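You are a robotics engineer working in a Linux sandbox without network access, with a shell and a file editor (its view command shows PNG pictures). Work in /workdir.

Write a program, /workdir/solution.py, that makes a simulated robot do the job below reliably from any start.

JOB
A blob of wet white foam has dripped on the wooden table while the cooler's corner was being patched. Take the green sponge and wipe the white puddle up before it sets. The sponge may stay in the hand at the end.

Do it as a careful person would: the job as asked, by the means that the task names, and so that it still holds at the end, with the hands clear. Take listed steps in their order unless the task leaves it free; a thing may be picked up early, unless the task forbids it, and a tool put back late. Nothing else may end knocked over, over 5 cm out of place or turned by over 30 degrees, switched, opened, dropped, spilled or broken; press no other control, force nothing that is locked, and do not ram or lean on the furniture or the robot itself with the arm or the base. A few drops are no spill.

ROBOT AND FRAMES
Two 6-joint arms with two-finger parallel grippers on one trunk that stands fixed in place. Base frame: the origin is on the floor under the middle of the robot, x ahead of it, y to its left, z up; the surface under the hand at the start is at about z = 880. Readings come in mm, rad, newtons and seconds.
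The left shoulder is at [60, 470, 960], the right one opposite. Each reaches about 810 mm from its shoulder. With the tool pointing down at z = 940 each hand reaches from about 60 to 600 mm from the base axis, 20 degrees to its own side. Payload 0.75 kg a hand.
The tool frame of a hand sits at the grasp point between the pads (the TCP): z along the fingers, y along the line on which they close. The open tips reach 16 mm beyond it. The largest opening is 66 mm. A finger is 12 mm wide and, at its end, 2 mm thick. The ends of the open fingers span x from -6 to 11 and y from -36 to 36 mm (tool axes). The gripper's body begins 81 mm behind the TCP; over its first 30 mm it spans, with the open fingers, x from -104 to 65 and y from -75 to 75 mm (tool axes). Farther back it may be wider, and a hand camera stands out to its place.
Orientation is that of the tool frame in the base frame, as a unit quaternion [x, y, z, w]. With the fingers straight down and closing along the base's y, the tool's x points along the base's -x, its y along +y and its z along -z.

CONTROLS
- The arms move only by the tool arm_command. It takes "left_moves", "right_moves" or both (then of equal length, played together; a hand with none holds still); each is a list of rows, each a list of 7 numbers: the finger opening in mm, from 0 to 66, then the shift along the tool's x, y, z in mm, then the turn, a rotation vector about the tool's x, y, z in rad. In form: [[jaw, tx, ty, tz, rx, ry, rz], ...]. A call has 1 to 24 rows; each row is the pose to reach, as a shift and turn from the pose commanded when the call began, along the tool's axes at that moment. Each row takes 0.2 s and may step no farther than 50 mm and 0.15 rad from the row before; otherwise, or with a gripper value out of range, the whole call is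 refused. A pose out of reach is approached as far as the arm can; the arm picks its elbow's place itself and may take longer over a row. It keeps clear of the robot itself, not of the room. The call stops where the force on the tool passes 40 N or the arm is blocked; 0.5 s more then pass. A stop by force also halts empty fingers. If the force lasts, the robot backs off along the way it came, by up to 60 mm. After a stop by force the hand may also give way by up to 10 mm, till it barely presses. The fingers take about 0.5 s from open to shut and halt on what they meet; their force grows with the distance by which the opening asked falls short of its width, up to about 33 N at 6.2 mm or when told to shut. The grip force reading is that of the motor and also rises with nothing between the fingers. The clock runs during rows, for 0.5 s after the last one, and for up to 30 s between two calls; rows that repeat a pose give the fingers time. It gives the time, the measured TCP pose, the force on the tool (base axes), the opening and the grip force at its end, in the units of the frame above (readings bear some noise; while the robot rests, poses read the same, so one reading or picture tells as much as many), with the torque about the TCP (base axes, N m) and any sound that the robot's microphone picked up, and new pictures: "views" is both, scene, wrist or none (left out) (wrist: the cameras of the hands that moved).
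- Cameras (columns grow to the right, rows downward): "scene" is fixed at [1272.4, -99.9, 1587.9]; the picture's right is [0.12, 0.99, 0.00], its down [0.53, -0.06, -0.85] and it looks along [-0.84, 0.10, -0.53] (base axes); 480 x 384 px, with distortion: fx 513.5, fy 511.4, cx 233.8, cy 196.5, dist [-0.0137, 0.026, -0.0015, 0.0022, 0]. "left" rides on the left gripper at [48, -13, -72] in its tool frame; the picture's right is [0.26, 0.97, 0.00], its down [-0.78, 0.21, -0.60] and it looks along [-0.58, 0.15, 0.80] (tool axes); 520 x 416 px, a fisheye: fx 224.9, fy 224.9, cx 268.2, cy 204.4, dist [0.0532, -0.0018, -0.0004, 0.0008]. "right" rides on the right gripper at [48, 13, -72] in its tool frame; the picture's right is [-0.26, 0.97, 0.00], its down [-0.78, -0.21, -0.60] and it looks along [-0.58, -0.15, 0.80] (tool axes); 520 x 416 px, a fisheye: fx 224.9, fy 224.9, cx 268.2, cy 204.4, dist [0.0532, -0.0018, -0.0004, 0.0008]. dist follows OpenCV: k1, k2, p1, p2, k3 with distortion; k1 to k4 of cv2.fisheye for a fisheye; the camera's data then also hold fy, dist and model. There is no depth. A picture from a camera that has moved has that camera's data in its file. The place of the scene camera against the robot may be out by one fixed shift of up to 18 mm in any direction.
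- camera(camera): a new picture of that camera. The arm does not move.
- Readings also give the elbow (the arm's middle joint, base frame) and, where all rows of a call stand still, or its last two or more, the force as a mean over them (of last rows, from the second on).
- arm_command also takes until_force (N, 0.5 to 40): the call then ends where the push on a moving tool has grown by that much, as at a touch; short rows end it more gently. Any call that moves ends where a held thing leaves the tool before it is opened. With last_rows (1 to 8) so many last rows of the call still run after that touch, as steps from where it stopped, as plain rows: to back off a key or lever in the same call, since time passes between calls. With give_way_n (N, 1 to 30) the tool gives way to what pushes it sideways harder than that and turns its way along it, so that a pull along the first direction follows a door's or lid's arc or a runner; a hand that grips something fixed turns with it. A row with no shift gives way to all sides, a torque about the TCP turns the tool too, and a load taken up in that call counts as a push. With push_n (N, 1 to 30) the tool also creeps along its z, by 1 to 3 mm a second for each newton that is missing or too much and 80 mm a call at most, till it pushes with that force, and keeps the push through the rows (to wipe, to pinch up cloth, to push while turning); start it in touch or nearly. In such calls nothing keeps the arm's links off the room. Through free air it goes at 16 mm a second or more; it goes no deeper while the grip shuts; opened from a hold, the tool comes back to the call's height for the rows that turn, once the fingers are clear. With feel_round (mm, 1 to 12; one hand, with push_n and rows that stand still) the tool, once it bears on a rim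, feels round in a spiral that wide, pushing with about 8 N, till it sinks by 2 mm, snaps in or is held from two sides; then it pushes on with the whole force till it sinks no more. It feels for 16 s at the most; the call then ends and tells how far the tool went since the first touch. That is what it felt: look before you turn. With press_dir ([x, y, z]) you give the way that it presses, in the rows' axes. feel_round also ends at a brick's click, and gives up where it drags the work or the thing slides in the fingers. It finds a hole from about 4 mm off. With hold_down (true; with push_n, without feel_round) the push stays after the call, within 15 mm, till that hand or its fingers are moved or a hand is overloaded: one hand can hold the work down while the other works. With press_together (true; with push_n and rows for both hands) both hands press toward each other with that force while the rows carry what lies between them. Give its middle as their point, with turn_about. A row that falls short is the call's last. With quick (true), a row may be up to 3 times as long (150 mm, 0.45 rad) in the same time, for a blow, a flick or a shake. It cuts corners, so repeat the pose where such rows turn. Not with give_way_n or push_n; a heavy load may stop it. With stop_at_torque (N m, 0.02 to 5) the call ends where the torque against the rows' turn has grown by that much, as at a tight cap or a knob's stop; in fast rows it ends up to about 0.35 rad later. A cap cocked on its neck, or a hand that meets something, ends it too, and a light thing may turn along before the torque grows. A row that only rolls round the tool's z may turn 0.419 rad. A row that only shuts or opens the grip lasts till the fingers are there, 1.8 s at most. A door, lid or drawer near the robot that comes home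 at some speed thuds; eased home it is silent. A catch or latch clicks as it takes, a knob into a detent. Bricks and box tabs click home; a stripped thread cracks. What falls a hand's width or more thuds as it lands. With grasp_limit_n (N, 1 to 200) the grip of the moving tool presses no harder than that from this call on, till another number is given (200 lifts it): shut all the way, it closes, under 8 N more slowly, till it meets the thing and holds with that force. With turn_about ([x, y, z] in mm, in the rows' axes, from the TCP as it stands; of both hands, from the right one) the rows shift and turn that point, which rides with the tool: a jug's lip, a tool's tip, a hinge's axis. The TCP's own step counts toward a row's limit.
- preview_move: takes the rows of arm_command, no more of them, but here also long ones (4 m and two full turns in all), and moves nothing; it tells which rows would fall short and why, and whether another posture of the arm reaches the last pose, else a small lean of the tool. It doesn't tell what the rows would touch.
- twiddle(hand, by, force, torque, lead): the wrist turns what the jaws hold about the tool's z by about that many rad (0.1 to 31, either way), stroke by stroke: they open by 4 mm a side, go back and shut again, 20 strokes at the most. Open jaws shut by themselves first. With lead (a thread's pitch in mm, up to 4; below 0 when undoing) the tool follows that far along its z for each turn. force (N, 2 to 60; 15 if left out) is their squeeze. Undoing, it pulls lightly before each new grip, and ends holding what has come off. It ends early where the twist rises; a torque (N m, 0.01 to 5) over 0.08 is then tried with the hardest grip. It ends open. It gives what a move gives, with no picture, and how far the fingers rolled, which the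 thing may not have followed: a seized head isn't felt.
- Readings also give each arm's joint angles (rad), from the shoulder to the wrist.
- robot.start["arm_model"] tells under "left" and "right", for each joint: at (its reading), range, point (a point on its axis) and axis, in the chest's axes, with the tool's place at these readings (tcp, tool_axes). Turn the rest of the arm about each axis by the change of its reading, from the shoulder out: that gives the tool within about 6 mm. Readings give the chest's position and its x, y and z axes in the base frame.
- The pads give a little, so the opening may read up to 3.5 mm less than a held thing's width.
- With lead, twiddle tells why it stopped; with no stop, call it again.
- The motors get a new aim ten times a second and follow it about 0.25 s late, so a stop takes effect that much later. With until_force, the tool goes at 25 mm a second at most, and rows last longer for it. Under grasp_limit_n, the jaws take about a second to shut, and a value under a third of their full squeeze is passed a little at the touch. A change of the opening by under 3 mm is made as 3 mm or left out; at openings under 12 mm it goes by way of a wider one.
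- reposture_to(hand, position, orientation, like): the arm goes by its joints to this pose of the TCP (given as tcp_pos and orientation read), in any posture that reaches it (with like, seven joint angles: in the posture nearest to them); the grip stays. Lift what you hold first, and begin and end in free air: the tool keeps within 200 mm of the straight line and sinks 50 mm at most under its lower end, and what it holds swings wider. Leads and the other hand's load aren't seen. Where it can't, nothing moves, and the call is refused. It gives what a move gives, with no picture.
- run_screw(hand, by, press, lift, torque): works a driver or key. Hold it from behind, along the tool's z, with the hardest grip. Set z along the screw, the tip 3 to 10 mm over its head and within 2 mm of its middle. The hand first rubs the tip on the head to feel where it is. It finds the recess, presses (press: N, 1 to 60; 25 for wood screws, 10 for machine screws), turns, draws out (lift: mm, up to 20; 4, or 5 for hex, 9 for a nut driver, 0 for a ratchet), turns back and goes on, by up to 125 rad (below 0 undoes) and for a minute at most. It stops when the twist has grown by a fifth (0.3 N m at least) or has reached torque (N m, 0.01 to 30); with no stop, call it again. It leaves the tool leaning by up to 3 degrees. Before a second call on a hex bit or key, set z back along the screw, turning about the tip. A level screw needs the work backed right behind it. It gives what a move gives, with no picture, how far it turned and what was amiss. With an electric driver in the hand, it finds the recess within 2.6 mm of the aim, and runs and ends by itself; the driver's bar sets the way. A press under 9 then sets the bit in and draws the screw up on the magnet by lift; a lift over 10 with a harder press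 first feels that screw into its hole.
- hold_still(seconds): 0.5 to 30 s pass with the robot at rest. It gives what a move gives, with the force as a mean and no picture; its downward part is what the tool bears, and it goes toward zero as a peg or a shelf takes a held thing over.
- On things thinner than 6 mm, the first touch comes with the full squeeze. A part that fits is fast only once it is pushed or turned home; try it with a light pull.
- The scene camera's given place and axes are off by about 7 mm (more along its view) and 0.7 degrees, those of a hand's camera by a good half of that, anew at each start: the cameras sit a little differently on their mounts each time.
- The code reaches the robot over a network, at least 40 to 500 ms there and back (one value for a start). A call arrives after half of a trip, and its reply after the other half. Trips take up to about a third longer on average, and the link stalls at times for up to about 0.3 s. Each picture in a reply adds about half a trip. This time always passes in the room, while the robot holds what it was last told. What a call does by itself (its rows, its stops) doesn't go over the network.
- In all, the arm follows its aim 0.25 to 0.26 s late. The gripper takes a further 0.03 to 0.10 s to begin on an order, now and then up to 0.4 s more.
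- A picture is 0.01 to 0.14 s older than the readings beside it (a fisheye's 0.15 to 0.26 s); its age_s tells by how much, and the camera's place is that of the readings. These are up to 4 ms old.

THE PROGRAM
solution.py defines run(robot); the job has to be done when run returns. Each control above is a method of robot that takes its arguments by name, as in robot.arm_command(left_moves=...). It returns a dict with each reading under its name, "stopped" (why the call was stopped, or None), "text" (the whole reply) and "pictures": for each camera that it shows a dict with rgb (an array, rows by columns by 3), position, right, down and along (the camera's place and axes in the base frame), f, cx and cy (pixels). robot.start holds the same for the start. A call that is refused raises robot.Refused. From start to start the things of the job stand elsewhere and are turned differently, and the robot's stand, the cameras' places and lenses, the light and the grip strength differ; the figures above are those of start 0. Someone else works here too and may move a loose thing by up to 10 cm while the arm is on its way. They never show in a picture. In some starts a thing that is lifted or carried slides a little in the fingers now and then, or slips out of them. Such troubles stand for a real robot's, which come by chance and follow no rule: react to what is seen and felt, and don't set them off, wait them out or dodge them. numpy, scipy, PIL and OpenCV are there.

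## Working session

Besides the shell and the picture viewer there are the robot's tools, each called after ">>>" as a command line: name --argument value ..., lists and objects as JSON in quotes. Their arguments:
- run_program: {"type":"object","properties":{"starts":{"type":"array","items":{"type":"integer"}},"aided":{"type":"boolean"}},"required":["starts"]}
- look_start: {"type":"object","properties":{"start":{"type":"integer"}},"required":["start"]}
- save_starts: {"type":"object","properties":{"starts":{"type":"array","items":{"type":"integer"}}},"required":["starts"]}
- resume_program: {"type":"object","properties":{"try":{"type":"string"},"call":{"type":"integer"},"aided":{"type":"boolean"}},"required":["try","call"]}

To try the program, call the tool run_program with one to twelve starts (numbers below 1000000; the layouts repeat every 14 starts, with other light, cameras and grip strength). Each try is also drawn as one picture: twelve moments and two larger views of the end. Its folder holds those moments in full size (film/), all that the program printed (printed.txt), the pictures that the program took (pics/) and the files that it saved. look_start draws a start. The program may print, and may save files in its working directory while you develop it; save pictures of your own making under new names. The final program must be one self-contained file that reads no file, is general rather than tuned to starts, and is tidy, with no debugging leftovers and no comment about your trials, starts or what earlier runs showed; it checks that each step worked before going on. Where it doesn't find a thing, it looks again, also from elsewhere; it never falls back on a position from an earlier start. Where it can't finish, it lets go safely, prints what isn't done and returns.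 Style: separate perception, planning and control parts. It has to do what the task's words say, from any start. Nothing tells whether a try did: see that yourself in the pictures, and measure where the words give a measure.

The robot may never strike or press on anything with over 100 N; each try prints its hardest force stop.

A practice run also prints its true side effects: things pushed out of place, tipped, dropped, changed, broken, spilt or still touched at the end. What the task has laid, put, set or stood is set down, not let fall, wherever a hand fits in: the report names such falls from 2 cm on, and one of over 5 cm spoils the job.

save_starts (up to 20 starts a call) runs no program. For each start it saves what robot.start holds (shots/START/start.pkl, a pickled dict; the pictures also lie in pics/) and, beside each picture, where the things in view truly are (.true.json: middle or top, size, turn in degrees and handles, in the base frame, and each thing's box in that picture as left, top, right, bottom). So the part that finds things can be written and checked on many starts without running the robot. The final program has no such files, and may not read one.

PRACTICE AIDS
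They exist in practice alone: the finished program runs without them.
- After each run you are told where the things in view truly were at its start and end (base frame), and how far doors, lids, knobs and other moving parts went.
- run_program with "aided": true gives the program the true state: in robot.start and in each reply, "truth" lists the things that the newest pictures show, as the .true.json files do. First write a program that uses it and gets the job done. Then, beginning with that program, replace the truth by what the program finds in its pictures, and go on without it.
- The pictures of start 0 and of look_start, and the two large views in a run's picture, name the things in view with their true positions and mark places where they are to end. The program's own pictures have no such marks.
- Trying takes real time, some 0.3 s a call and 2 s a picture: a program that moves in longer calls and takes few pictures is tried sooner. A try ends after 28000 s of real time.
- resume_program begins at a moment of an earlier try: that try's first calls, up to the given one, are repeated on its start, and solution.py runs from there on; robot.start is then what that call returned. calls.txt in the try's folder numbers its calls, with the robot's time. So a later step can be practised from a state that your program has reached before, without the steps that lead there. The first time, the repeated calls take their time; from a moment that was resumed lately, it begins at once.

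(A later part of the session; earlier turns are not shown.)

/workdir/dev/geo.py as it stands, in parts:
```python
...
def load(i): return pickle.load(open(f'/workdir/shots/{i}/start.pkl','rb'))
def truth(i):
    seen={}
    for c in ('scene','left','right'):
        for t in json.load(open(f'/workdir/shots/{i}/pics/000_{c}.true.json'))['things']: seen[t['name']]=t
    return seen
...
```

```bash
cd /workdir; ls; ls dev runs; cat dev/base.py; cat dev/vis.py
```

```text
dev
pics
runs
shots
solution.py
start0
dev:
base.py
e1.py
e2.py
e3.py
e4.py
e5.py
e6.py
f1.py
f2.py
f3.py
f4.py
f5.py
f6.py
f7.py
f8.py
f9.py
fit.py
geo.py
mont.py
p1.py
p2.py
vis.py

runs:
002_start4
003_start4
004_start4
005_start4
006_start22
006_start4
006_start7
006_start9
007_start2
import numpy as np, cv2, pickle
from scipy.spatial.transform import Rotation as Rot, Slerp

def tool_axes(heading, lean):
    c,s=np.cos(heading),np.sin(heading)
    z=np.array([c*np.sin(lean),s*np.sin(lean),-np.cos(lean)])
    y=np.array([-s,c,0.0])
    return np.column_stack([np.cross(y,z),y,z])

LOG=[]
def log(tag,r,extra=None):
    d={k:v for k,v in r.items() if k!='text'}
    d['tag']=tag; d['extra']=extra
    LOG.append(d)
def dump():
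    pickle.dump(LOG,open('log.pkl','wb'))

class Arm:
    def __init__(s,robot,side):
        s.robot=robot; s.side=side; s.last=robot.start
        s.p=s.pos.copy(); s.R=s.rot.copy(); s.jaw=66.0
    @property
    def pos(s): return np.array(s.last[s.side+'_tcp_pos'],float)
    @property
    def rot(s): return Rot.from_quat(s.last[s.side+'_orientation']).as_matrix()
    @property
    def force(s): return np.array(s.last[s.side+'_wrist_force'],float)
    def send(s,poses,tag='',**kw):
        rows=[[float(j),*(s.R.T@(p-s.p)).tolist(),*Rot.from_matrix(s.R.T@R).as_rotvec().tolist()] for p,R,j in poses]
        r=s.robot.arm_command(**{s.side+'_moves':rows},**kw)
        s.last=r; s.p,s.R,s.jaw=poses[-1][0].copy(),poses[-1][1].copy(),poses[-1][2]
        log(tag,r,dict(p=s.p.copy(),R=s.R.copy(),side=s.side))
        print(f"{tag} t={r['time_s']:.1f} cmd={s.p.round(1)} err={(s.pos-s.p).round(1)} rerr={np.degrees(Rot.from_matrix(s.rot@s.R.T).as_rotvec()).round(1)} F={s.force} open={r[s.side+'_opening']} gf={r[s.side+'_grip_force']} stop={r['stopped']}")
        pass
        return r
    def go(s,p,R=None,jaw=None,step=35,turn=0.12,hold=0,tag='',views=None,**kw):
        p=np.array(p,float); R=s.R if R is None else R; jaw=s.jaw if jaw is None else jaw
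        w=Rot.from_matrix(s.R.T@R).as_rotvec()
        n=max(1,int(np.ceil(max(np.linalg.norm(p-s.p)/step,np.linalg.norm(w)/turn))))
        poses=[(s.p+(p-s.p)*k/n,s.R@Rot.from_rotvec(w*k/n).as_matrix(),jaw) for k in range(1,n+1)]+[(p,R,jaw)]*hold
        while poses:
            part,poses=poses[:24],poses[24:]
            k=dict(kw)
            if views and not poses: k['views']=views
            r=s.send(part,tag,**k)
            if r['stopped']: break
        return r
from scipy import ndimage as ndi
from scipy.optimize import least_squares
from dataclasses import dataclass, replace
TABLE_Z=880.0
UP=np.array([0,0,1.])
@dataclass
class View:
    rgb: np.ndarray
    eye: np.ndarray
    axes: np.ndarray
    focal: np.ndarray
    centre: np.ndarray
    dist: np.ndarray
    fisheye: bool
    @classmethod
    def of(cls,p):
        u,_,vt=np.linalg.svd(np.column_stack([p['right'],p['down'],p['along']]))
        return cls(np.asarray(p['rgb']),np.array(p['position'],float),u@vt,np.array([p['f'],p['fy']]),np.array([p['cx'],p['cy']]),np.array(p['dist'],float),p['model']=='fisheye')
    def moved(s,R,t):
        return replace(s,eye=R@s.eye+t,axes=R@s.axes)
    def project(s,P):
        x,y,z=np.moveaxis((P-s.eye)@s.axes,-1,0); k=s.dist
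        if s.fisheye:
            r=np.hypot(x,y)+1e-9; th=np.arctan2(r,z); t2=th*th
            g=th*(1+t2*(k[0]+t2*(k[1]+t2*(k[2]+t2*k[3]))))/r
            u,v=x*g,y*g
        else:
            z=np.maximum(z,1.0); a,b=x/z,y/z; r2=a*a+b*b; g=1+r2*(k[0]+r2*(k[1]+r2*k[4]))
            u=a*g+2*k[2]*a*b+k[3]*(r2+2*a*a); v=b*g+k[2]*(r2+2*b*b)+2*k[3]*a*b
        return np.stack([u,v],-1)*s.focal+s.centre
    def rays(s,uv):
        a,b=np.moveaxis((uv-s.centre)/s.focal,-1,0); k=s.dist
        if s.fisheye:
            rd=np.hypot(a,b)+1e-12; th=rd
            for _ in range(12):
                t2=th*th; th=rd/(1+t2*(k[0]+t2*(k[1]+t2*(k[2]+t2*k[3]))))
            d=np.stack([a/rd*np.sin(th),b/rd*np.sin(th),np.cos(th)],-1)
        else:
            x,y=a,b
            for _ in range(8):
                r2=x*x+y*y; g=1+r2*(k[0]+r2*(k[1]+r2*k[4]))
                x,y=(a-2*k[2]*x*y-k[3]*(r2+2*x*x))/g,(b-k[2]*(r2+2*y*y)-2*k[3]*x*y)/g
            d=np.stack([x,y,np.ones_like(x)],-1); d/=np.linalg.norm(d,axis=-1,keepdims=True)
        return d@s.axes.T
    def on_plane(s,uv,z):
        d=s.rays(uv)
        return s.eye+d*((z-s.eye[2])/np.minimum(d[...,2:],-1e-3))
def sample(im,uv):
    return ndi.map_coordinates(im,[uv[...,1],uv[...,0]],order=1,mode='nearest')
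def finger_edges():
    P=[];T=[]
    for s in (-1,1):
        e=[((13.7,s*43.5,-9),(8.4,s*33.5,16),10),((8.4,s*33,16),(-1.8,s*33,16),6),((-1.8,s*33,16),(-6.4,s*33,-9),10)]
        for a,b,n in e:
            a,b=np.array(a),np.array(b); m=0.15 if n==6 else 0.06
            P.append(a+np.linspace(m,1-m,n)[:,None]*(b-a)); T.append(np.tile(-s*(b-a)/np.linalg.norm(b-a),(n,1)))
    return np.concatenate(P),np.concatenate(T)
def mount_shift(v):
    im=cv2.GaussianBlur(v.rgb[...,:2].max(-1).astype(np.float32),(0,0),0.7)
    P,T=finger_edges(); t=v.project(P+T)-v.project(P); t/=np.linalg.norm(t,axis=1,keepdims=True); n=np.stack([t[:,1],-t[:,0]],1)
    a=np.arange(-14,14.1,1.); G=np.stack(np.meshgrid(a,a,a[::2],indexing='ij'),-1).reshape(-1,3)
    U=v.project(P[None]-G[:,None]); lg=np.log(im+25)
    sc=np.clip(sample(lg,U+2.5*n)-sample(lg,U-2.5*n),-0.3,0.8).mean(1); x=G[np.argmax(sc)]
    for it in range(2):
        U=v.project(P-x); s=np.arange(-4,4.01,0.25); pr=sample(im,U[:,None]+n[:,None]*s[None,:,None])
        lo,hi=pr[:,:4].mean(1),pr[:,-4:].mean(1); fr=np.clip((hi[:,None]-pr)/(hi-lo+1e-6)[:,None],0,1)
        E=U+n*(s[0]-0.125+0.25*fr.sum(1))[:,None]; ok=hi>lo*1.5+10
        q=least_squares(lambda x:np.r_[((v.project(P-x)-E)*n).sum(1)[ok],x*0.05],x,loss='soft_l1',f_scale=0.4); x=q.x
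    return x,ok.sum(),np.sqrt(np.mean(q.fun[:-3]**2))
def green_mask(rgb):
    f=cv2.GaussianBlur(rgb.astype(np.float32),(0,0),0.8)
    m=((f[...,1]-np.maximum(f[...,0],f[...,2]))/(f[...,1]+12)>0.06).astype(np.uint8)
    return cv2.morphologyEx(m,cv2.MORPH_OPEN,np.ones((3,3),np.uint8))
def outline(rgb,m):
    c=max(cv2.findContours(m,cv2.RETR_EXTERNAL,cv2.CHAIN_APPROX_NONE)[0],key=len)[:,0].astype(float)
    c=ndi.gaussian_filter1d(c,1.5,axis=0,mode='wrap')
    t=ndi.gaussian_filter1d(c,3,axis=0,order=1,mode='wrap'); t/=np.linalg.norm(t,axis=1,keepdims=True)+1e-9
    n=np.stack([-t[:,1],t[:,0]],1)
    if ((c-c.mean(0))*n).sum()<0: n=-n
    s=np.arange(-4,4.01,0.25)
    P=(c[:,None]+n[:,None]*s[None,:,None]).astype(np.float32)
    prof=cv2.remap(rgb.astype(np.float32),P[...,0],P[...,1],cv2.INTER_LINEAR)
    ch=(prof[...,1]-prof[...,0])
    ch=ndi.gaussian_filter1d(ch,1.5,axis=0,mode='wrap')
    inn=ch[:,2:7].mean(1); out=ch[:,-5:].mean(1)
    frac=np.clip((ch-out[:,None])/(inn-out+1e-6)[:,None],0,1)[:,6:-3]
    off=s[6]-0.125+frac.sum(1)*0.25
    o=prof[:,-5:].mean(1)
    ok=(o[:,0]>70)&(o[:,0]>1.15*o[:,1])
    return (c+n*off[:,None]),ok
def model(L=47.85,W=32.28,H=29.6,r=8.1,e=0.72):
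    pts=[]
    for z,d in ((0,e),(e,0),(H-e,0),(H,e)):
        for sx,sy,a0 in ((1,1,0),(-1,1,90),(-1,-1,180),(1,-1,270)):
            for a in np.radians(a0+np.linspace(0,90,5)):
                pts.append([sx*(L-r)+(r-d)*np.cos(a),sy*(W-r)+(r-d)*np.sin(a),z-H/2])
    return np.array(pts)
def resid(eye,D,V):
    ax=D.mean(0); ax/=np.linalg.norm(ax); e1=np.cross(ax,[0.3,0.5,0.81]); e1/=np.linalg.norm(e1); e2=np.cross(ax,e1)
    B=np.array([e1,e2,ax]).T
    q=D@B; q=q[:,:2]/q[:,2:]
    v=(V-eye)@B; v=v[:,:2]/v[:,2:]
    h=v[cv2.convexHull(v.astype(np.float32)*1000,returnPoints=False)[:,0]]
    t=np.roll(h,-1,0)-h; n=np.stack([t[:,1],-t[:,0]],1); n/=np.linalg.norm(n,axis=1,keepdims=True)+1e-12
    return (q@n.T-(h*n).sum(1)).max(1)
def Rz(a): return Rot.from_euler('z',a).as_matrix()
def tool_view(r,side,shift=np.zeros(3)):
    R=Rot.from_quat(r[side+'_orientation']).as_matrix(); t=np.array(r[side+'_tcp_pos'])
    return View.of(r['pictures'][side]).moved(R.T,-R.T@t+shift)
def fit_sponge(r,side,shift,x0,V=model(),sig=3.0):
    """x: tilt error (2), centre(3), yaw"""
    v=tool_view(r,side,shift); R=Rot.from_quat(r[side+'_orientation']).as_matrix(); t=np.array(r[side+'_tcp_pos'])
    m=green_mask(v.rgb); n,l,s,_=cv2.connectedComponentsWithStats(m); m=(l==1+np.argmax(s[1:,4])).astype(np.uint8)
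    c,ok=outline(v.rgb,m); D=v.rays(c[ok][::2])
    def f(x):
        A=Rot.from_rotvec([x[0],x[1],0]).as_matrix()@R
        return np.r_[225*resid(t+A@v.eye,D@A.T,V@Rz(x[5]).T+x[2:5]),np.degrees(x[:2]-x0[:2])/sig]
    q=least_squares(f,x0,x_scale=[.01,.01,1,1,1,.01],loss='soft_l1',f_scale=0.5)
    return q.x,np.sqrt(np.mean(q.fun**2)),ok.mean()
```

```bash
cd /workdir; cat dev/e6.py; cat dev/geo.py; cat dev/fit.py; cat dev/mont.py
```

```text
def run(robot):
  try: run2(robot)
  finally: dump()
def run2(robot):
    np.set_printoptions(precision=1,suppress=True)
    log('start',robot.start)
    sp=[t for t in robot.start['truth'] if t['name']=='sponge'][0]
    c=np.array(sp['centre']); k=np.array(sp['corners'])
    e,f=k[0]-k[3],k[0]-k[1]
    if np.linalg.norm(f[:2])>np.linalg.norm(e[:2]): e=f
    h=np.arctan2(e[1],e[0])
    L,Rr=Arm(robot,'right'),Arm(robot,'left')
    az=np.arctan2(c[1]+470,c[0]-60)
    if np.cos(h-az)<0: h+=np.pi
    Rr.go([300,430,1080],tag='park')
    lean=np.radians(40)
    R=tool_axes(h,lean)
    u=np.array([np.cos(h),np.sin(h),0])
    r=L.go(c-55*u+90*UP,R,tag='look',views='wrist',hold=1)
    sh,n,rms=mount_shift(tool_view(r,'right')); print('mount',sh,n,rms)
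    x=np.r_[0,0,c,h]
    def T(r):
        s=r['truth'][0]; print('  T',s['name'],s['centre'],[k[2] for k in s['corners']],s['top_z'])
    for lat,jaw in ((2,30),(4,20),(6,35),(9,35)):
      for a,d in ((-25,45),(-8,25),(-6,7),(-6,-6),(-6,-20),(0,None)):
        x,rms,fr=fit_sponge(r,'right',sh,x,sig=3 if d==45 else 0.3)
        E=Rot.from_rotvec([x[0],x[1],0]).as_matrix(); S=Rz(x[5]); tip=L.pos+E@L.rot@[3,0,16]
        print('  fit',np.degrees(x[:2]),x[2:5],np.degrees(x[5]).round(1),round(rms,2),round(fr,2),'tip',(tip-x[2:5])@S-[0,0,15])
        if d is None: break
        goal=x[2:5]+S@[a,lat,d+15]; G=E.T@tool_axes(x[5],lean)
        r=L.go(L.p+goal-tip,G@L.rot.T@L.R,tag='servo',views='wrist',hold=1,step=10)
      T(r)
      r=L.go(L.p,jaw=jaw,hold=2,tag='close',views='wrist'); T(r)
      r=L.go(L.p,jaw=66,hold=2,tag='open',views='wrist'); T(r)
      r=L.go(L.p+110*UP-50*u,tag='up',hold=1,step=15,views='wrist'); T(r)
    r=L.go(L.p,jaw=30,hold=2,tag='empty')
import numpy as np, cv2, pickle, json
def load(i): return pickle.load(open(f'/workdir/shots/{i}/start.pkl','rb'))
def truth(i):
    seen={}
    for c in ('scene','left','right'):
        for t in json.load(open(f'/workdir/shots/{i}/pics/000_{c}.true.json'))['things']: seen[t['name']]=t
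    return seen
def project(p,P):
    P=np.asarray(P,float); d=P-np.asarray(p['position'])
    x=d@np.asarray(p['right']); y=d@np.asarray(p['down']); z=d@np.asarray(p['along'])
    k=p['dist']
    if p['model']=='fisheye':
        r=np.hypot(x,y)+1e-9; th=np.arctan2(r,z); t2=th*th
        s=th*(1+t2*(k[0]+t2*(k[1]+t2*(k[2]+t2*k[3]))))/r
        u,v=x*s,y*s
    else:
        a,b=x/z,y/z; r2=a*a+b*b; g=1+r2*(k[0]+r2*(k[1]+r2*k[4]))
        u=a*g+2*k[2]*a*b+k[3]*(r2+2*a*a); v=b*g+k[2]*(r2+2*b*b)+2*k[3]*a*b
    return np.stack([u*p['f']+p['cx'],v*p['fy']+p['cy']],-1)
def ortho(p,x0=150,x1=900,y0=-600,y1=400,z=880,res=2):
    xs=np.arange(x1,x0,-res); ys=np.arange(y1,y0,-res)
    X,Y=np.meshgrid(xs,ys,indexing='ij')
    uv=project(p,np.stack([X,Y,np.full(X.shape,z)],-1)).astype(np.float32)
    return cv2.remap(p['rgb'],uv[...,0],uv[...,1],cv2.INTER_LINEAR),X,Y
from geo import *
from scipy.optimize import least_squares
from scipy.spatial.transform import Rotation as Rot
from scipy import ndimage as ndi
def rays(p,uv):
    uv=np.asarray(uv,float); a=(uv[...,0]-p['cx'])/p['f']; b=(uv[...,1]-p['cy'])/p['fy']; k=p['dist']
    if p['model']=='fisheye':
        rd=np.hypot(a,b)+1e-12; th=rd.copy()
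        for _ in range(12):
            t2=th*th; th=rd/(1+t2*(k[0]+t2*(k[1]+t2*(k[2]+t2*k[3]))))
        d=np.stack([a/rd*np.sin(th),b/rd*np.sin(th),np.cos(th)],-1)
    else:
        x,y=a.copy(),b.copy()
        for _ in range(8):
            r2=x*x+y*y; g=1+r2*(k[0]+r2*(k[1]+r2*k[4]))
            x,y=(a-2*k[2]*x*y-k[3]*(r2+2*x*x))/g,(b-k[2]*(r2+2*y*y)-2*k[3]*x*y)/g
        d=np.stack([x,y,np.ones_like(x)],-1); d/=np.linalg.norm(d,axis=-1,keepdims=True)
    return d@np.array([p['right'],p['down'],p['along']])
def greenness(rgb):
    f=cv2.GaussianBlur(rgb.astype(np.float32),(0,0),0.8)
    return (f[...,1]-np.maximum(f[...,0],f[...,2]))/(f[...,1]+12)
def green_mask(rgb):
    m=(greenness(rgb)>0.06).astype(np.uint8)
    return cv2.morphologyEx(m,cv2.MORPH_OPEN,np.ones((3,3),np.uint8))
def outline(rgb,m):
    c=max(cv2.findContours(m,cv2.RETR_EXTERNAL,cv2.CHAIN_APPROX_NONE)[0],key=len)[:,0].astype(float)
    c=ndi.gaussian_filter1d(c,1.5,axis=0,mode='wrap')
    t=ndi.gaussian_filter1d(c,3,axis=0,order=1,mode='wrap'); t/=np.linalg.norm(t,axis=1,keepdims=True)+1e-9
    n=np.stack([-t[:,1],t[:,0]],1)
    if ((c-c.mean(0))*n).sum()<0: n=-n
    s=np.arange(-4,4.01,0.25)
    P=(c[:,None]+n[:,None]*s[None,:,None]).astype(np.float32)
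    prof=cv2.remap(rgb.astype(np.float32),P[...,0],P[...,1],cv2.INTER_LINEAR)
    ch=(prof[...,1]-prof[...,0])
    ch=ndi.gaussian_filter1d(ch,1.5,axis=0,mode='wrap')
    inn=ch[:,2:7].mean(1); out=ch[:,-5:].mean(1)
    frac=np.clip((ch-out[:,None])/(inn-out+1e-6)[:,None],0,1)[:,6:-3]
    off=s[6]-0.125+frac.sum(1)*0.25
    o=prof[:,-5:].mean(1)
    ok=(o[:,0]>70)&(o[:,0]>1.15*o[:,1])
    return (c+n*off[:,None]),ok
def model(L=45,W=30,H=32,r=7,inset=1.0,h1=24,e=1.5):
    pts=[]
    for z,d in ((0,e),(e,0),(h1,0),(H-e,inset),(H,inset+e)):
        for sx,sy,a0 in ((1,1,0),(-1,1,90),(-1,-1,180),(1,-1,270)):
            for a in np.radians(a0+np.linspace(0,90,5)):
                pts.append([sx*(L-r)+(r-d)*np.cos(a),sy*(W-r)+(r-d)*np.sin(a),z])
    return np.array(pts)
def resid(eye,D,V):
    ax=D.mean(0); ax/=np.linalg.norm(ax); e1=np.cross(ax,[0.3,0.5,0.81]); e1/=np.linalg.norm(e1); e2=np.cross(ax,e1)
    B=np.array([e1,e2,ax]).T
    q=D@B; q=q[:,:2]/q[:,2:]
    v=(V-eye)@B; v=v[:,:2]/v[:,2:]
    h=v[cv2.convexHull(v.astype(np.float32)*1000,returnPoints=False)[:,0]]
    t=np.roll(h,-1,0)-h; n=np.stack([t[:,1],-t[:,0]],1); n/=np.linalg.norm(n,axis=1,keepdims=True)+1e-12
    return (q@n.T-(h*n).sum(1)).max(1)
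def place(V,x,y,yaw,z=880):
    return V@Rot.from_euler('z',yaw).as_matrix().T+[x,y,z]
def true_pose(t):
    c=np.array(t['centre']); k=np.array(t['corners']); e,f=k[0]-k[3]+k[1]-k[2],k[0]-k[1]+k[3]-k[2]
    a1,a2=np.arctan2(e[1],e[0]),np.arctan2(f[1],f[0])
    if np.linalg.norm(f[:2])>np.linalg.norm(e[:2]): a1=a2
    return c[0],c[1],a1
import sys,cv2,numpy as np,glob,os
# mont.py out cols scale files...
out,cols,sc=sys.argv[1],int(sys.argv[2]),float(sys.argv[3])
ims=[]
for f in sys.argv[4:]:
    im=cv2.imread(f); im=cv2.resize(im,(int(520*sc),int(416*sc)),interpolation=cv2.INTER_AREA if sc<1 else cv2.INTER_CUBIC)
    cv2.putText(im,os.path.basename(f)[:-4],(5,18),0,0.55,(0,255,255),2); ims.append(im)
while len(ims)%cols: ims.append(np.zeros_like(ims[0]))
cv2.imwrite(out,np.vstack([np.hstack(ims[i:i+cols]) for i in range(0,len(ims),cols)]))
```

```bash
cd /workdir; cat dev/p1.py; echo ------; cat dev/p2.py; echo -----; cat dev/e4.py; echo ----; cat dev/e5.py; ls runs/005_start4/pics runs/004_start4/pics; python3 -c "
import pickle
s=pickle.load(open('shots/0/start.pkl','rb'))
print(s.keys()); print({k:(v if k!='rgb' else v.shape) for k,v in s['pictures']['left'].items()}); print(s['arm_model'])
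"; nproc
```

```text
from geo import *
ims=[]
for i in range(14):
    d=load(i); out=[]
    for c in ('scene','left'):
        o,X,Y=ortho(d['pictures'][c])
        hsv=cv2.cvtColor(o,cv2.COLOR_RGB2HSV)
        m=((hsv[...,1]<60)&(hsv[...,2]>150)).astype(np.uint8)
        n,l,s,ce=cv2.connectedComponentsWithStats(m)
        for j in range(1,n):
            x,y=X[l==j].mean(),Y[l==j].mean()
            if 100<s[j,4]<2000 and 400<x<680 and abs(y)<200: out.append((c,round(x),round(y),s[j,4]*4,s[j,2]*2,s[j,3]*2))
        if c=='scene' and i in (0,5,10,7,11,3): ims.append(o[...,::-1].copy())
    sp=truth(i)['sponge']['centre']
    x,y=out[0][1:3] if out else (0,0)
    print(i,out,'puddle dL %.0f dR %.0f'%(np.hypot(x-60,y-470),np.hypot(x-60,y+470)),'sponge dL %.0f dR %.0f'%(np.hypot(sp[0]-60,sp[1]-470),np.hypot(sp[0]-60,sp[1]+470)))
cv2.imwrite('/workdir/pics/ortho.png',np.vstack([np.hstack(ims[:3]),np.hstack(ims[3:])]))
------
from geo import *
ims=[]
for i,c in ((0,'left'),(1,'right'),(3,'right'),(9,'scene'),(11,'scene'),(13,'scene'),(5,'scene'),(15,'scene')):
    d=load(i); p=d['pictures'][c]
    t=[t for t in json.load(open(f'/workdir/shots/{i}/pics/000_{c}.true.json'))['things'] if t['name']=='sponge'][0]
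    b=t['box']; cx,cy=(b[0]+b[2])//2,(b[1]+b[3])//2
    im=cv2.getRectSubPix(p['rgb'],(110,110),(cx,cy))
    im=cv2.resize(im,None,fx=3.5,fy=3.5,interpolation=cv2.INTER_CUBIC)
    ims.append(im[...,::-1])
cv2.imwrite('/workdir/pics/sp.png',np.vstack([np.hstack(ims[:4]),np.hstack(ims[4:])]))
-----
def run(robot):
  try: run2(robot)
  finally: dump()
def run2(robot):
    np.set_printoptions(precision=1,suppress=True)
    log('start',robot.start)
    L=Arm(robot,'left'); L.p=np.array([587.1,191.6,1005]); L.jaw=35
    E=Rot.from_rotvec(np.radians([0.5,-2.9,0])).as_matrix()
    h=np.radians(-41); R=E.T@tool_axes(h,np.radians(30)); L.R=R
    u=np.array([np.cos(h),np.sin(h),0]); v=np.array([-np.sin(h),np.cos(h),0])
    c=np.array([545,55,0.])
    def T(r):
        s=r['truth'][0]; print('      ',s['name'],s['centre'],[k[2] for k in s['corners']],s['top_z'])
    for i,(z,a) in enumerate(((880,0),(880,0),(872,0),(872,10),(864,10))):
        L.go(c+a*u+80*v+[0,0,930],tag='over')
        r=L.go(c+a*u+80*v+[0,0,z],tag='down',step=15); T(r)
        r=L.go(c+a*u-10*v+[0,0,z],tag='wipe',step=15); T(r)
        r=L.go(c+a*u-100*v+[0,0,z],tag='wipe',step=15); T(r)
        r=L.go(c-20*u-130*v+[0,0,975],tag='up',views='both',hold=1); T(r)
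----
def run(robot):
  try: run2(robot)
  finally: dump()
def run2(robot):
    np.set_printoptions(precision=1,suppress=True)
    log('start',robot.start)
    sp=[t for t in robot.start['truth'] if t['name']=='sponge'][0]
    c=np.array(sp['centre'])
    A={s:Arm(robot,s) for s in ('left','right')}
    for side,sg,other in (('left',1,'right'),('right',-1,'left')):
        A[other].go([300,-sg*430,1080],tool_axes(0,0),tag='park')
        L=A[side]; az=np.arctan2(c[1]-470*sg,c[0]-60)
        for dh,lean,back,up,lat in ((0,30,60,100,0),(0,42,90,80,0),(0,10,30,100,0),(50,35,70,90,0),(50,10,0,100,-60),(-50,35,70,90,0),(-75,40,90,80,0),(0,35,70,90,70),(0,35,150,160,0)):
            h=az+np.radians(dh); u=np.array([np.cos(h),np.sin(h),0]); v=np.array([-np.sin(h),np.cos(h),0])
            L.go(c-back*u+lat*v+up*UP,tool_axes(h,np.radians(lean)),tag='look_'+side,views='wrist',hold=1,turn=0.14)
runs/004_start4/pics:
022_left.json
022_left.png
022_scene.json
022_scene.png
023_left.json
023_left.png
023_scene.json
023_scene.png
025_left.json
025_left.png
025_scene.json
025_scene.png
029_left.json
029_left.png
029_scene.json
029_scene.png
030_left.json
030_left.png
030_scene.json
030_scene.png
031_left.json
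031_left.png
031_scene.json
031_scene.png
032_left.json
032_left.png
032_scene.json
032_scene.png
033_left.json
033_left.png
033_scene.json
033_scene.png
034_left.json
034_left.png
034_scene.json
034_scene.png
035_left.json
035_left.png
035_scene.json
035_scene.png

runs/005_start4/pics:
040_left.json
040_left.png
040_scene.json
040_scene.png
046_left.json
046_left.png
046_scene.json
046_scene.png
052_left.json
052_left.png
052_scene.json
052_scene.png
058_left.json
058_left.png
058_scene.json
058_scene.png
064_left.json
064_left.png
064_scene.json
064_scene.png
070_left.json
070_left.png
070_scene.json
070_scene.png
dict_keys(['stopped', 'text', 'time_s', 'left_tcp_pos', 'left_orientation', 'left_wrist_force', 'left_moment', 'left_opening', 'left_grip_force', 'left_joint angles', 'left_elbow', 'right_tcp_pos', 'right_orientation', 'right_wrist_force', 'right_moment', 'right_opening', 'right_grip_force', 'right_joint angles', 'right_elbow', 'chest position', 'chest axes', 'pictures', 'arm_model'])
{'position': array([ 271.1,  141.3, 1137.1]), 'right': array([-0.2575,  0.9662,  0.0113]), 'down': array([0.7793, 0.2007, 0.5937]), 'along': array([ 0.5713,  0.1616, -0.8046]), 'f': 224.9, 'cx': 268.2, 'cy': 204.4, 'fy': 224.9, 'dist': array([ 0.0532, -0.0018, -0.0004,  0.0008]), 'model': 'fisheye', 'age_s': 0.198, 'rgb': (416, 520, 3)}
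{'left': {'at': [0.88279, 0.17418, 0.0, 1.33745, -0.00035, 1.64235, 0.88209], 'range': [[-3.05433, 3.05433], [-1.81514, 1.22173], [0.0, 0.0], [0.03491, 3.10669], [-3.05433, 3.05433], [-1.8326, 2.19911], [-3.05433, 3.05433]], 'point': [[60.0, 470.0, -48.0], [60.0, 470.0, 0.0], [60.0, 470.0, 0.0], [130.3, 384.5, 285.1], [257.0, 230.3, 297.0], [320.4, 153.2, 302.9], [319.6, 154.2, 198.2]], 'axis': [[0.0, 0.0, -1.0], [0.7725, 0.635, 0.0], [0.0, 0.0, 0.0], [0.7725, 0.635, 0.0], [-0.6339, 0.7712, -0.0592], [0.7725, 0.635, 0.0004], [0.0075, -0.0097, 0.9999]], 'slides': [False, False, False, False, False, False, False], 'tcp': [319.0, 155.1, 103.2], 'tool_axes': [[-1.0, -0.0002, 0.0067], [-0.0001, 1.0, 0.0097], [-0.0067, 0.0097, -0.9999]]}, 'right': {'at': [0.88261, 0.16511, 0.0, 1.34984, 0.0, 1.63834, 0.87982], 'range': [[-3.05433, 3.05433], [-1.81514, 1.22173], [0.0, 0.0], [0.03491, 3.10669], [-3.05433, 3.05433], [-1.8326, 2.19911], [-3.05433, 3.05433]], 'point': [[60.0, -470.0, -48.1], [60.0, -470.0, 0.0], [60.0, -470.0, 0.0], [128.6, -386.6, 286.1], [255.5, -232.3, 297.3], [318.9, -155.2, 302.9], [318.1, -156.2, 198.2]], 'axis': [[0.0, 0.0, 1.0], [-0.7724, 0.6352, 0.0], [0.0, 0.0, 0.0], [-0.7724, 0.6352, 0.0], [0.6342, 0.7712, 0.0559], [-0.7724, 0.6352, -0.0001], [-0.0073, -0.009, -0.9999]], 'slides': [False, False, False, False, False, False, False], 'tcp': [317.5, -157.0, 103.2], 'tool_axes': [[-1.0, -0.002, 0.0066], [-0.002, 1.0, -0.009], [-0.0065, -0.009, -0.9999]]}}
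2
```

```bash
cd /workdir; python3 dev/mont.py pics/m.png 4 0.75 shots/0/pics/000_scene.png shots/0/pics/000_left.png shots/0/pics/000_right.png shots/5/pics/000_scene.png shots/5/pics/000_left.png shots/5/pics/000_right.png shots/7/pics/000_scene.png shots/7/pics/000_left.png shots/10/pics/000_scene.png shots/10/pics/000_left.png shots/12/pics/000_scene.png shots/12/pics/000_left.png
```

```text
(no output)
```

View /workdir/pics/m.png

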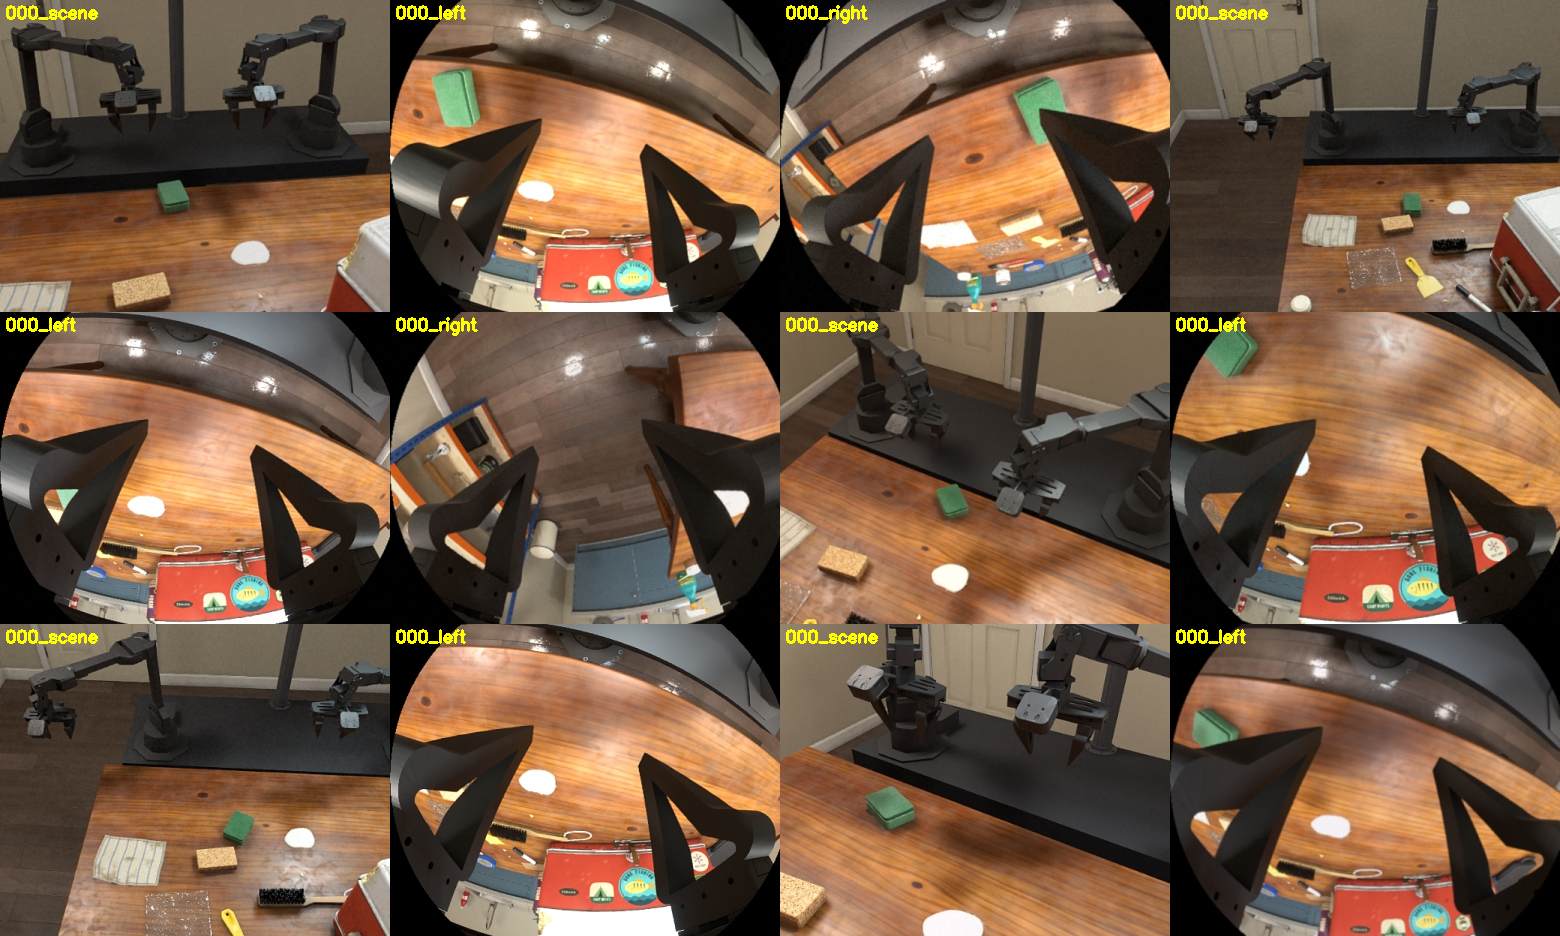

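```bash
cd /workdir/dev; python3 -c "
from geo import *
np.set_printoptions(precision=0,suppress=True)
print(truth(0).keys())
for i in list(range(14))+[14,15,19,24,28,38]:
    t=truth(i)
    b=[v for k,v in t.items() if 'block' in k]
    p=np.array(b[0]['centre'][:2])+[-103,255] if b else None
    out=[]
    for k,v in t.items():
        if 'cooler' in k and 'corners' in v and p is not None:
            c=np.array(v['corners'])[:,:2]-p; out.append((k,c.min(0),c.max(0),v.get('top_z')))
        if 'crumb' in k and p is not None: out.append((k,np.array(v['centre'][:2])-p))
    print(i,p,t['sponge']['top_z'],out)
"; cat ../runs/005_start4/calls.txt | tail -45 | cut -c1-150 | head -14
```

```text
dict_keys(['sponge', 'sanding block', 'crumb of old foam'])
0 [597. 105.] 912.0 [('crumb of old foam', array([128., -15.]))]
1 [597.  55.] 912.0 []
2 [547.  55.] 912.0 []
3 [547.   5.] 912.0 []
4 [547.  55.] 912.0 []
5 None 912.0 []
6 [547.   5.] 912.0 []
7 [497. 105.] 912.0 [('crumb of old foam', array([128., -15.]))]
8 [547.   5.] 912.0 []
9 [547.  55.] 912.0 []
10 None 912.0 []
11 [547.  55.] 912.0 [('crumb of old foam', array([128., -15.]))]
12 [547.   5.] 912.0 []
13 [547.   5.] 912.0 []
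14 None 912.0 []
15 [597.  55.] 912.0 []
19 None 912.0 []
24 [497.   5.] 912.0 []
28 [597. 105.] 912.0 []
38 [497.   5.] 912.0 []
11 19.1 s arm_command
12 20.4 s arm_command
13 22.7 s arm_command
14 24.0 s arm_command
15 25.3 s arm_command
16 27.1 s arm_command
17 28.9 s arm_command
18 31.1 s arm_command
19 33.0 s arm_command
20 34.2 s arm_command
21 35.7 s arm_command
22 37.0 s arm_command
23 38.3 s arm_command
24 39.5 s arm_command
```

```bash
cd /workdir; python3 dev/mont.py pics/m.png 3 1 runs/005_start4/pics/040_left.png runs/005_start4/pics/046_left.png runs/005_start4/pics/052_left.png runs/005_start4/pics/058_left.png runs/004_start4/pics/033_left.png runs/004_start4/pics/035_left.png; cat runs/004_start4/calls.txt | cut -c1-120 | tail -16;  tail -12 runs/004_start4/printed.txt | cut -c1-200
```

```text
15 25.3 s arm_command
16 27.1 s arm_command
17 28.9 s arm_command
18 31.1 s arm_command
19 33.0 s arm_command
20 34.2 s arm_command
21 35.7 s arm_command
22 37.0 s arm_command
23 38.3 s arm_command
24 39.5 s arm_command
25 41.7 s arm_command
26 43.4 s arm_command
27 45.0 s arm_command
28 46.7 s arm_command
29 48.2 s arm_command
30 49.8 s arm_command
wipe t=41.7 cmd=[502.4  33.3 885. ] err=[ -5.8 -16.2  15.7] rerr=[-2.6 -1.4 -0.5] F=[ 12.5 -19.4   8.2] open=37.6 gf=9.3 stop=None
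       sponge [499.0, 9.0, 896.0] [[552.0, 3.0, 909.0], [488.0, 60.0, 907.0], [447.0, 15.0, 884.0], [510.0, -44.0, 885.0]] 914.0 None
wipe t=43.4 cmd=[532.   67.2 885. ] err=[ -6.1 -17.6  15.6] rerr=[-2.9 -1.4 -0.5] F=[ 11.  -16.9   6.5] open=37.6 gf=9.8 stop=None
       sponge [529.0, 42.0, 896.0] [[582.0, 35.0, 909.0], [518.0, 93.0, 907.0], [477.0, 48.0, 884.0], [540.0, -11.0, 885.0]] 914.0 None
wipe t=45.0 cmd=[561.5 101.2 885. ] err=[ -3.7 -11.7  16.4] rerr=[-2.5 -1.5 -0.2] F=[-15.9   6.7   1.1] open=37.4 gf=8.7 stop=None
       sponge [561.0, 82.0, 896.0] [[615.0, 76.0, 909.0], [550.0, 133.0, 908.0], [509.0, 88.0, 884.0], [572.0, 30.0, 885.0]] 913.0 None
wipe t=46.7 cmd=[591.  135.2 885. ] err=[-2.6 -9.6 17.8] rerr=[-2.3 -1.7 -0. ] F=[-21.9   9.5   1.8] open=37.2 gf=8.2 stop=None
       sponge [592.0, 119.0, 896.0] [[645.0, 112.0, 909.0], [581.0, 169.0, 896.0], [540.0, 124.0, 885.0], [603.0, 66.0, 885.0]] 913.0 None
up t=48.2 cmd=[591.  135.2 955. ] err=[ -1.3  -2.  -15.1] rerr=[-0.7  0.9 -0. ] F=[-1.7  0.5 -9. ] open=37.0 gf=8.2 stop=None
       sponge [594.0, 127.0, 930.0] [[647.0, 119.0, 941.0], [585.0, 179.0, 920.0], [542.0, 132.0, 920.0], [606.0, 75.0, 942.0]] 949.0 None
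up t=49.8 cmd=[ 587.1  191.6 1005. ] err=[  2.2  -1.1 -10.4] rerr=[-1.3  0.1  0.3] F=[ 24.7 -11.7   2.9] open=37.0 gf=7.6 stop=None
       sponge [594.0, 185.0, 984.0] [[647.0, 177.0, 996.0], [585.0, 236.0, 974.0], [542.0, 189.0, 974.0], [604.0, 132.0, 971.0]] 1003.0 None
```

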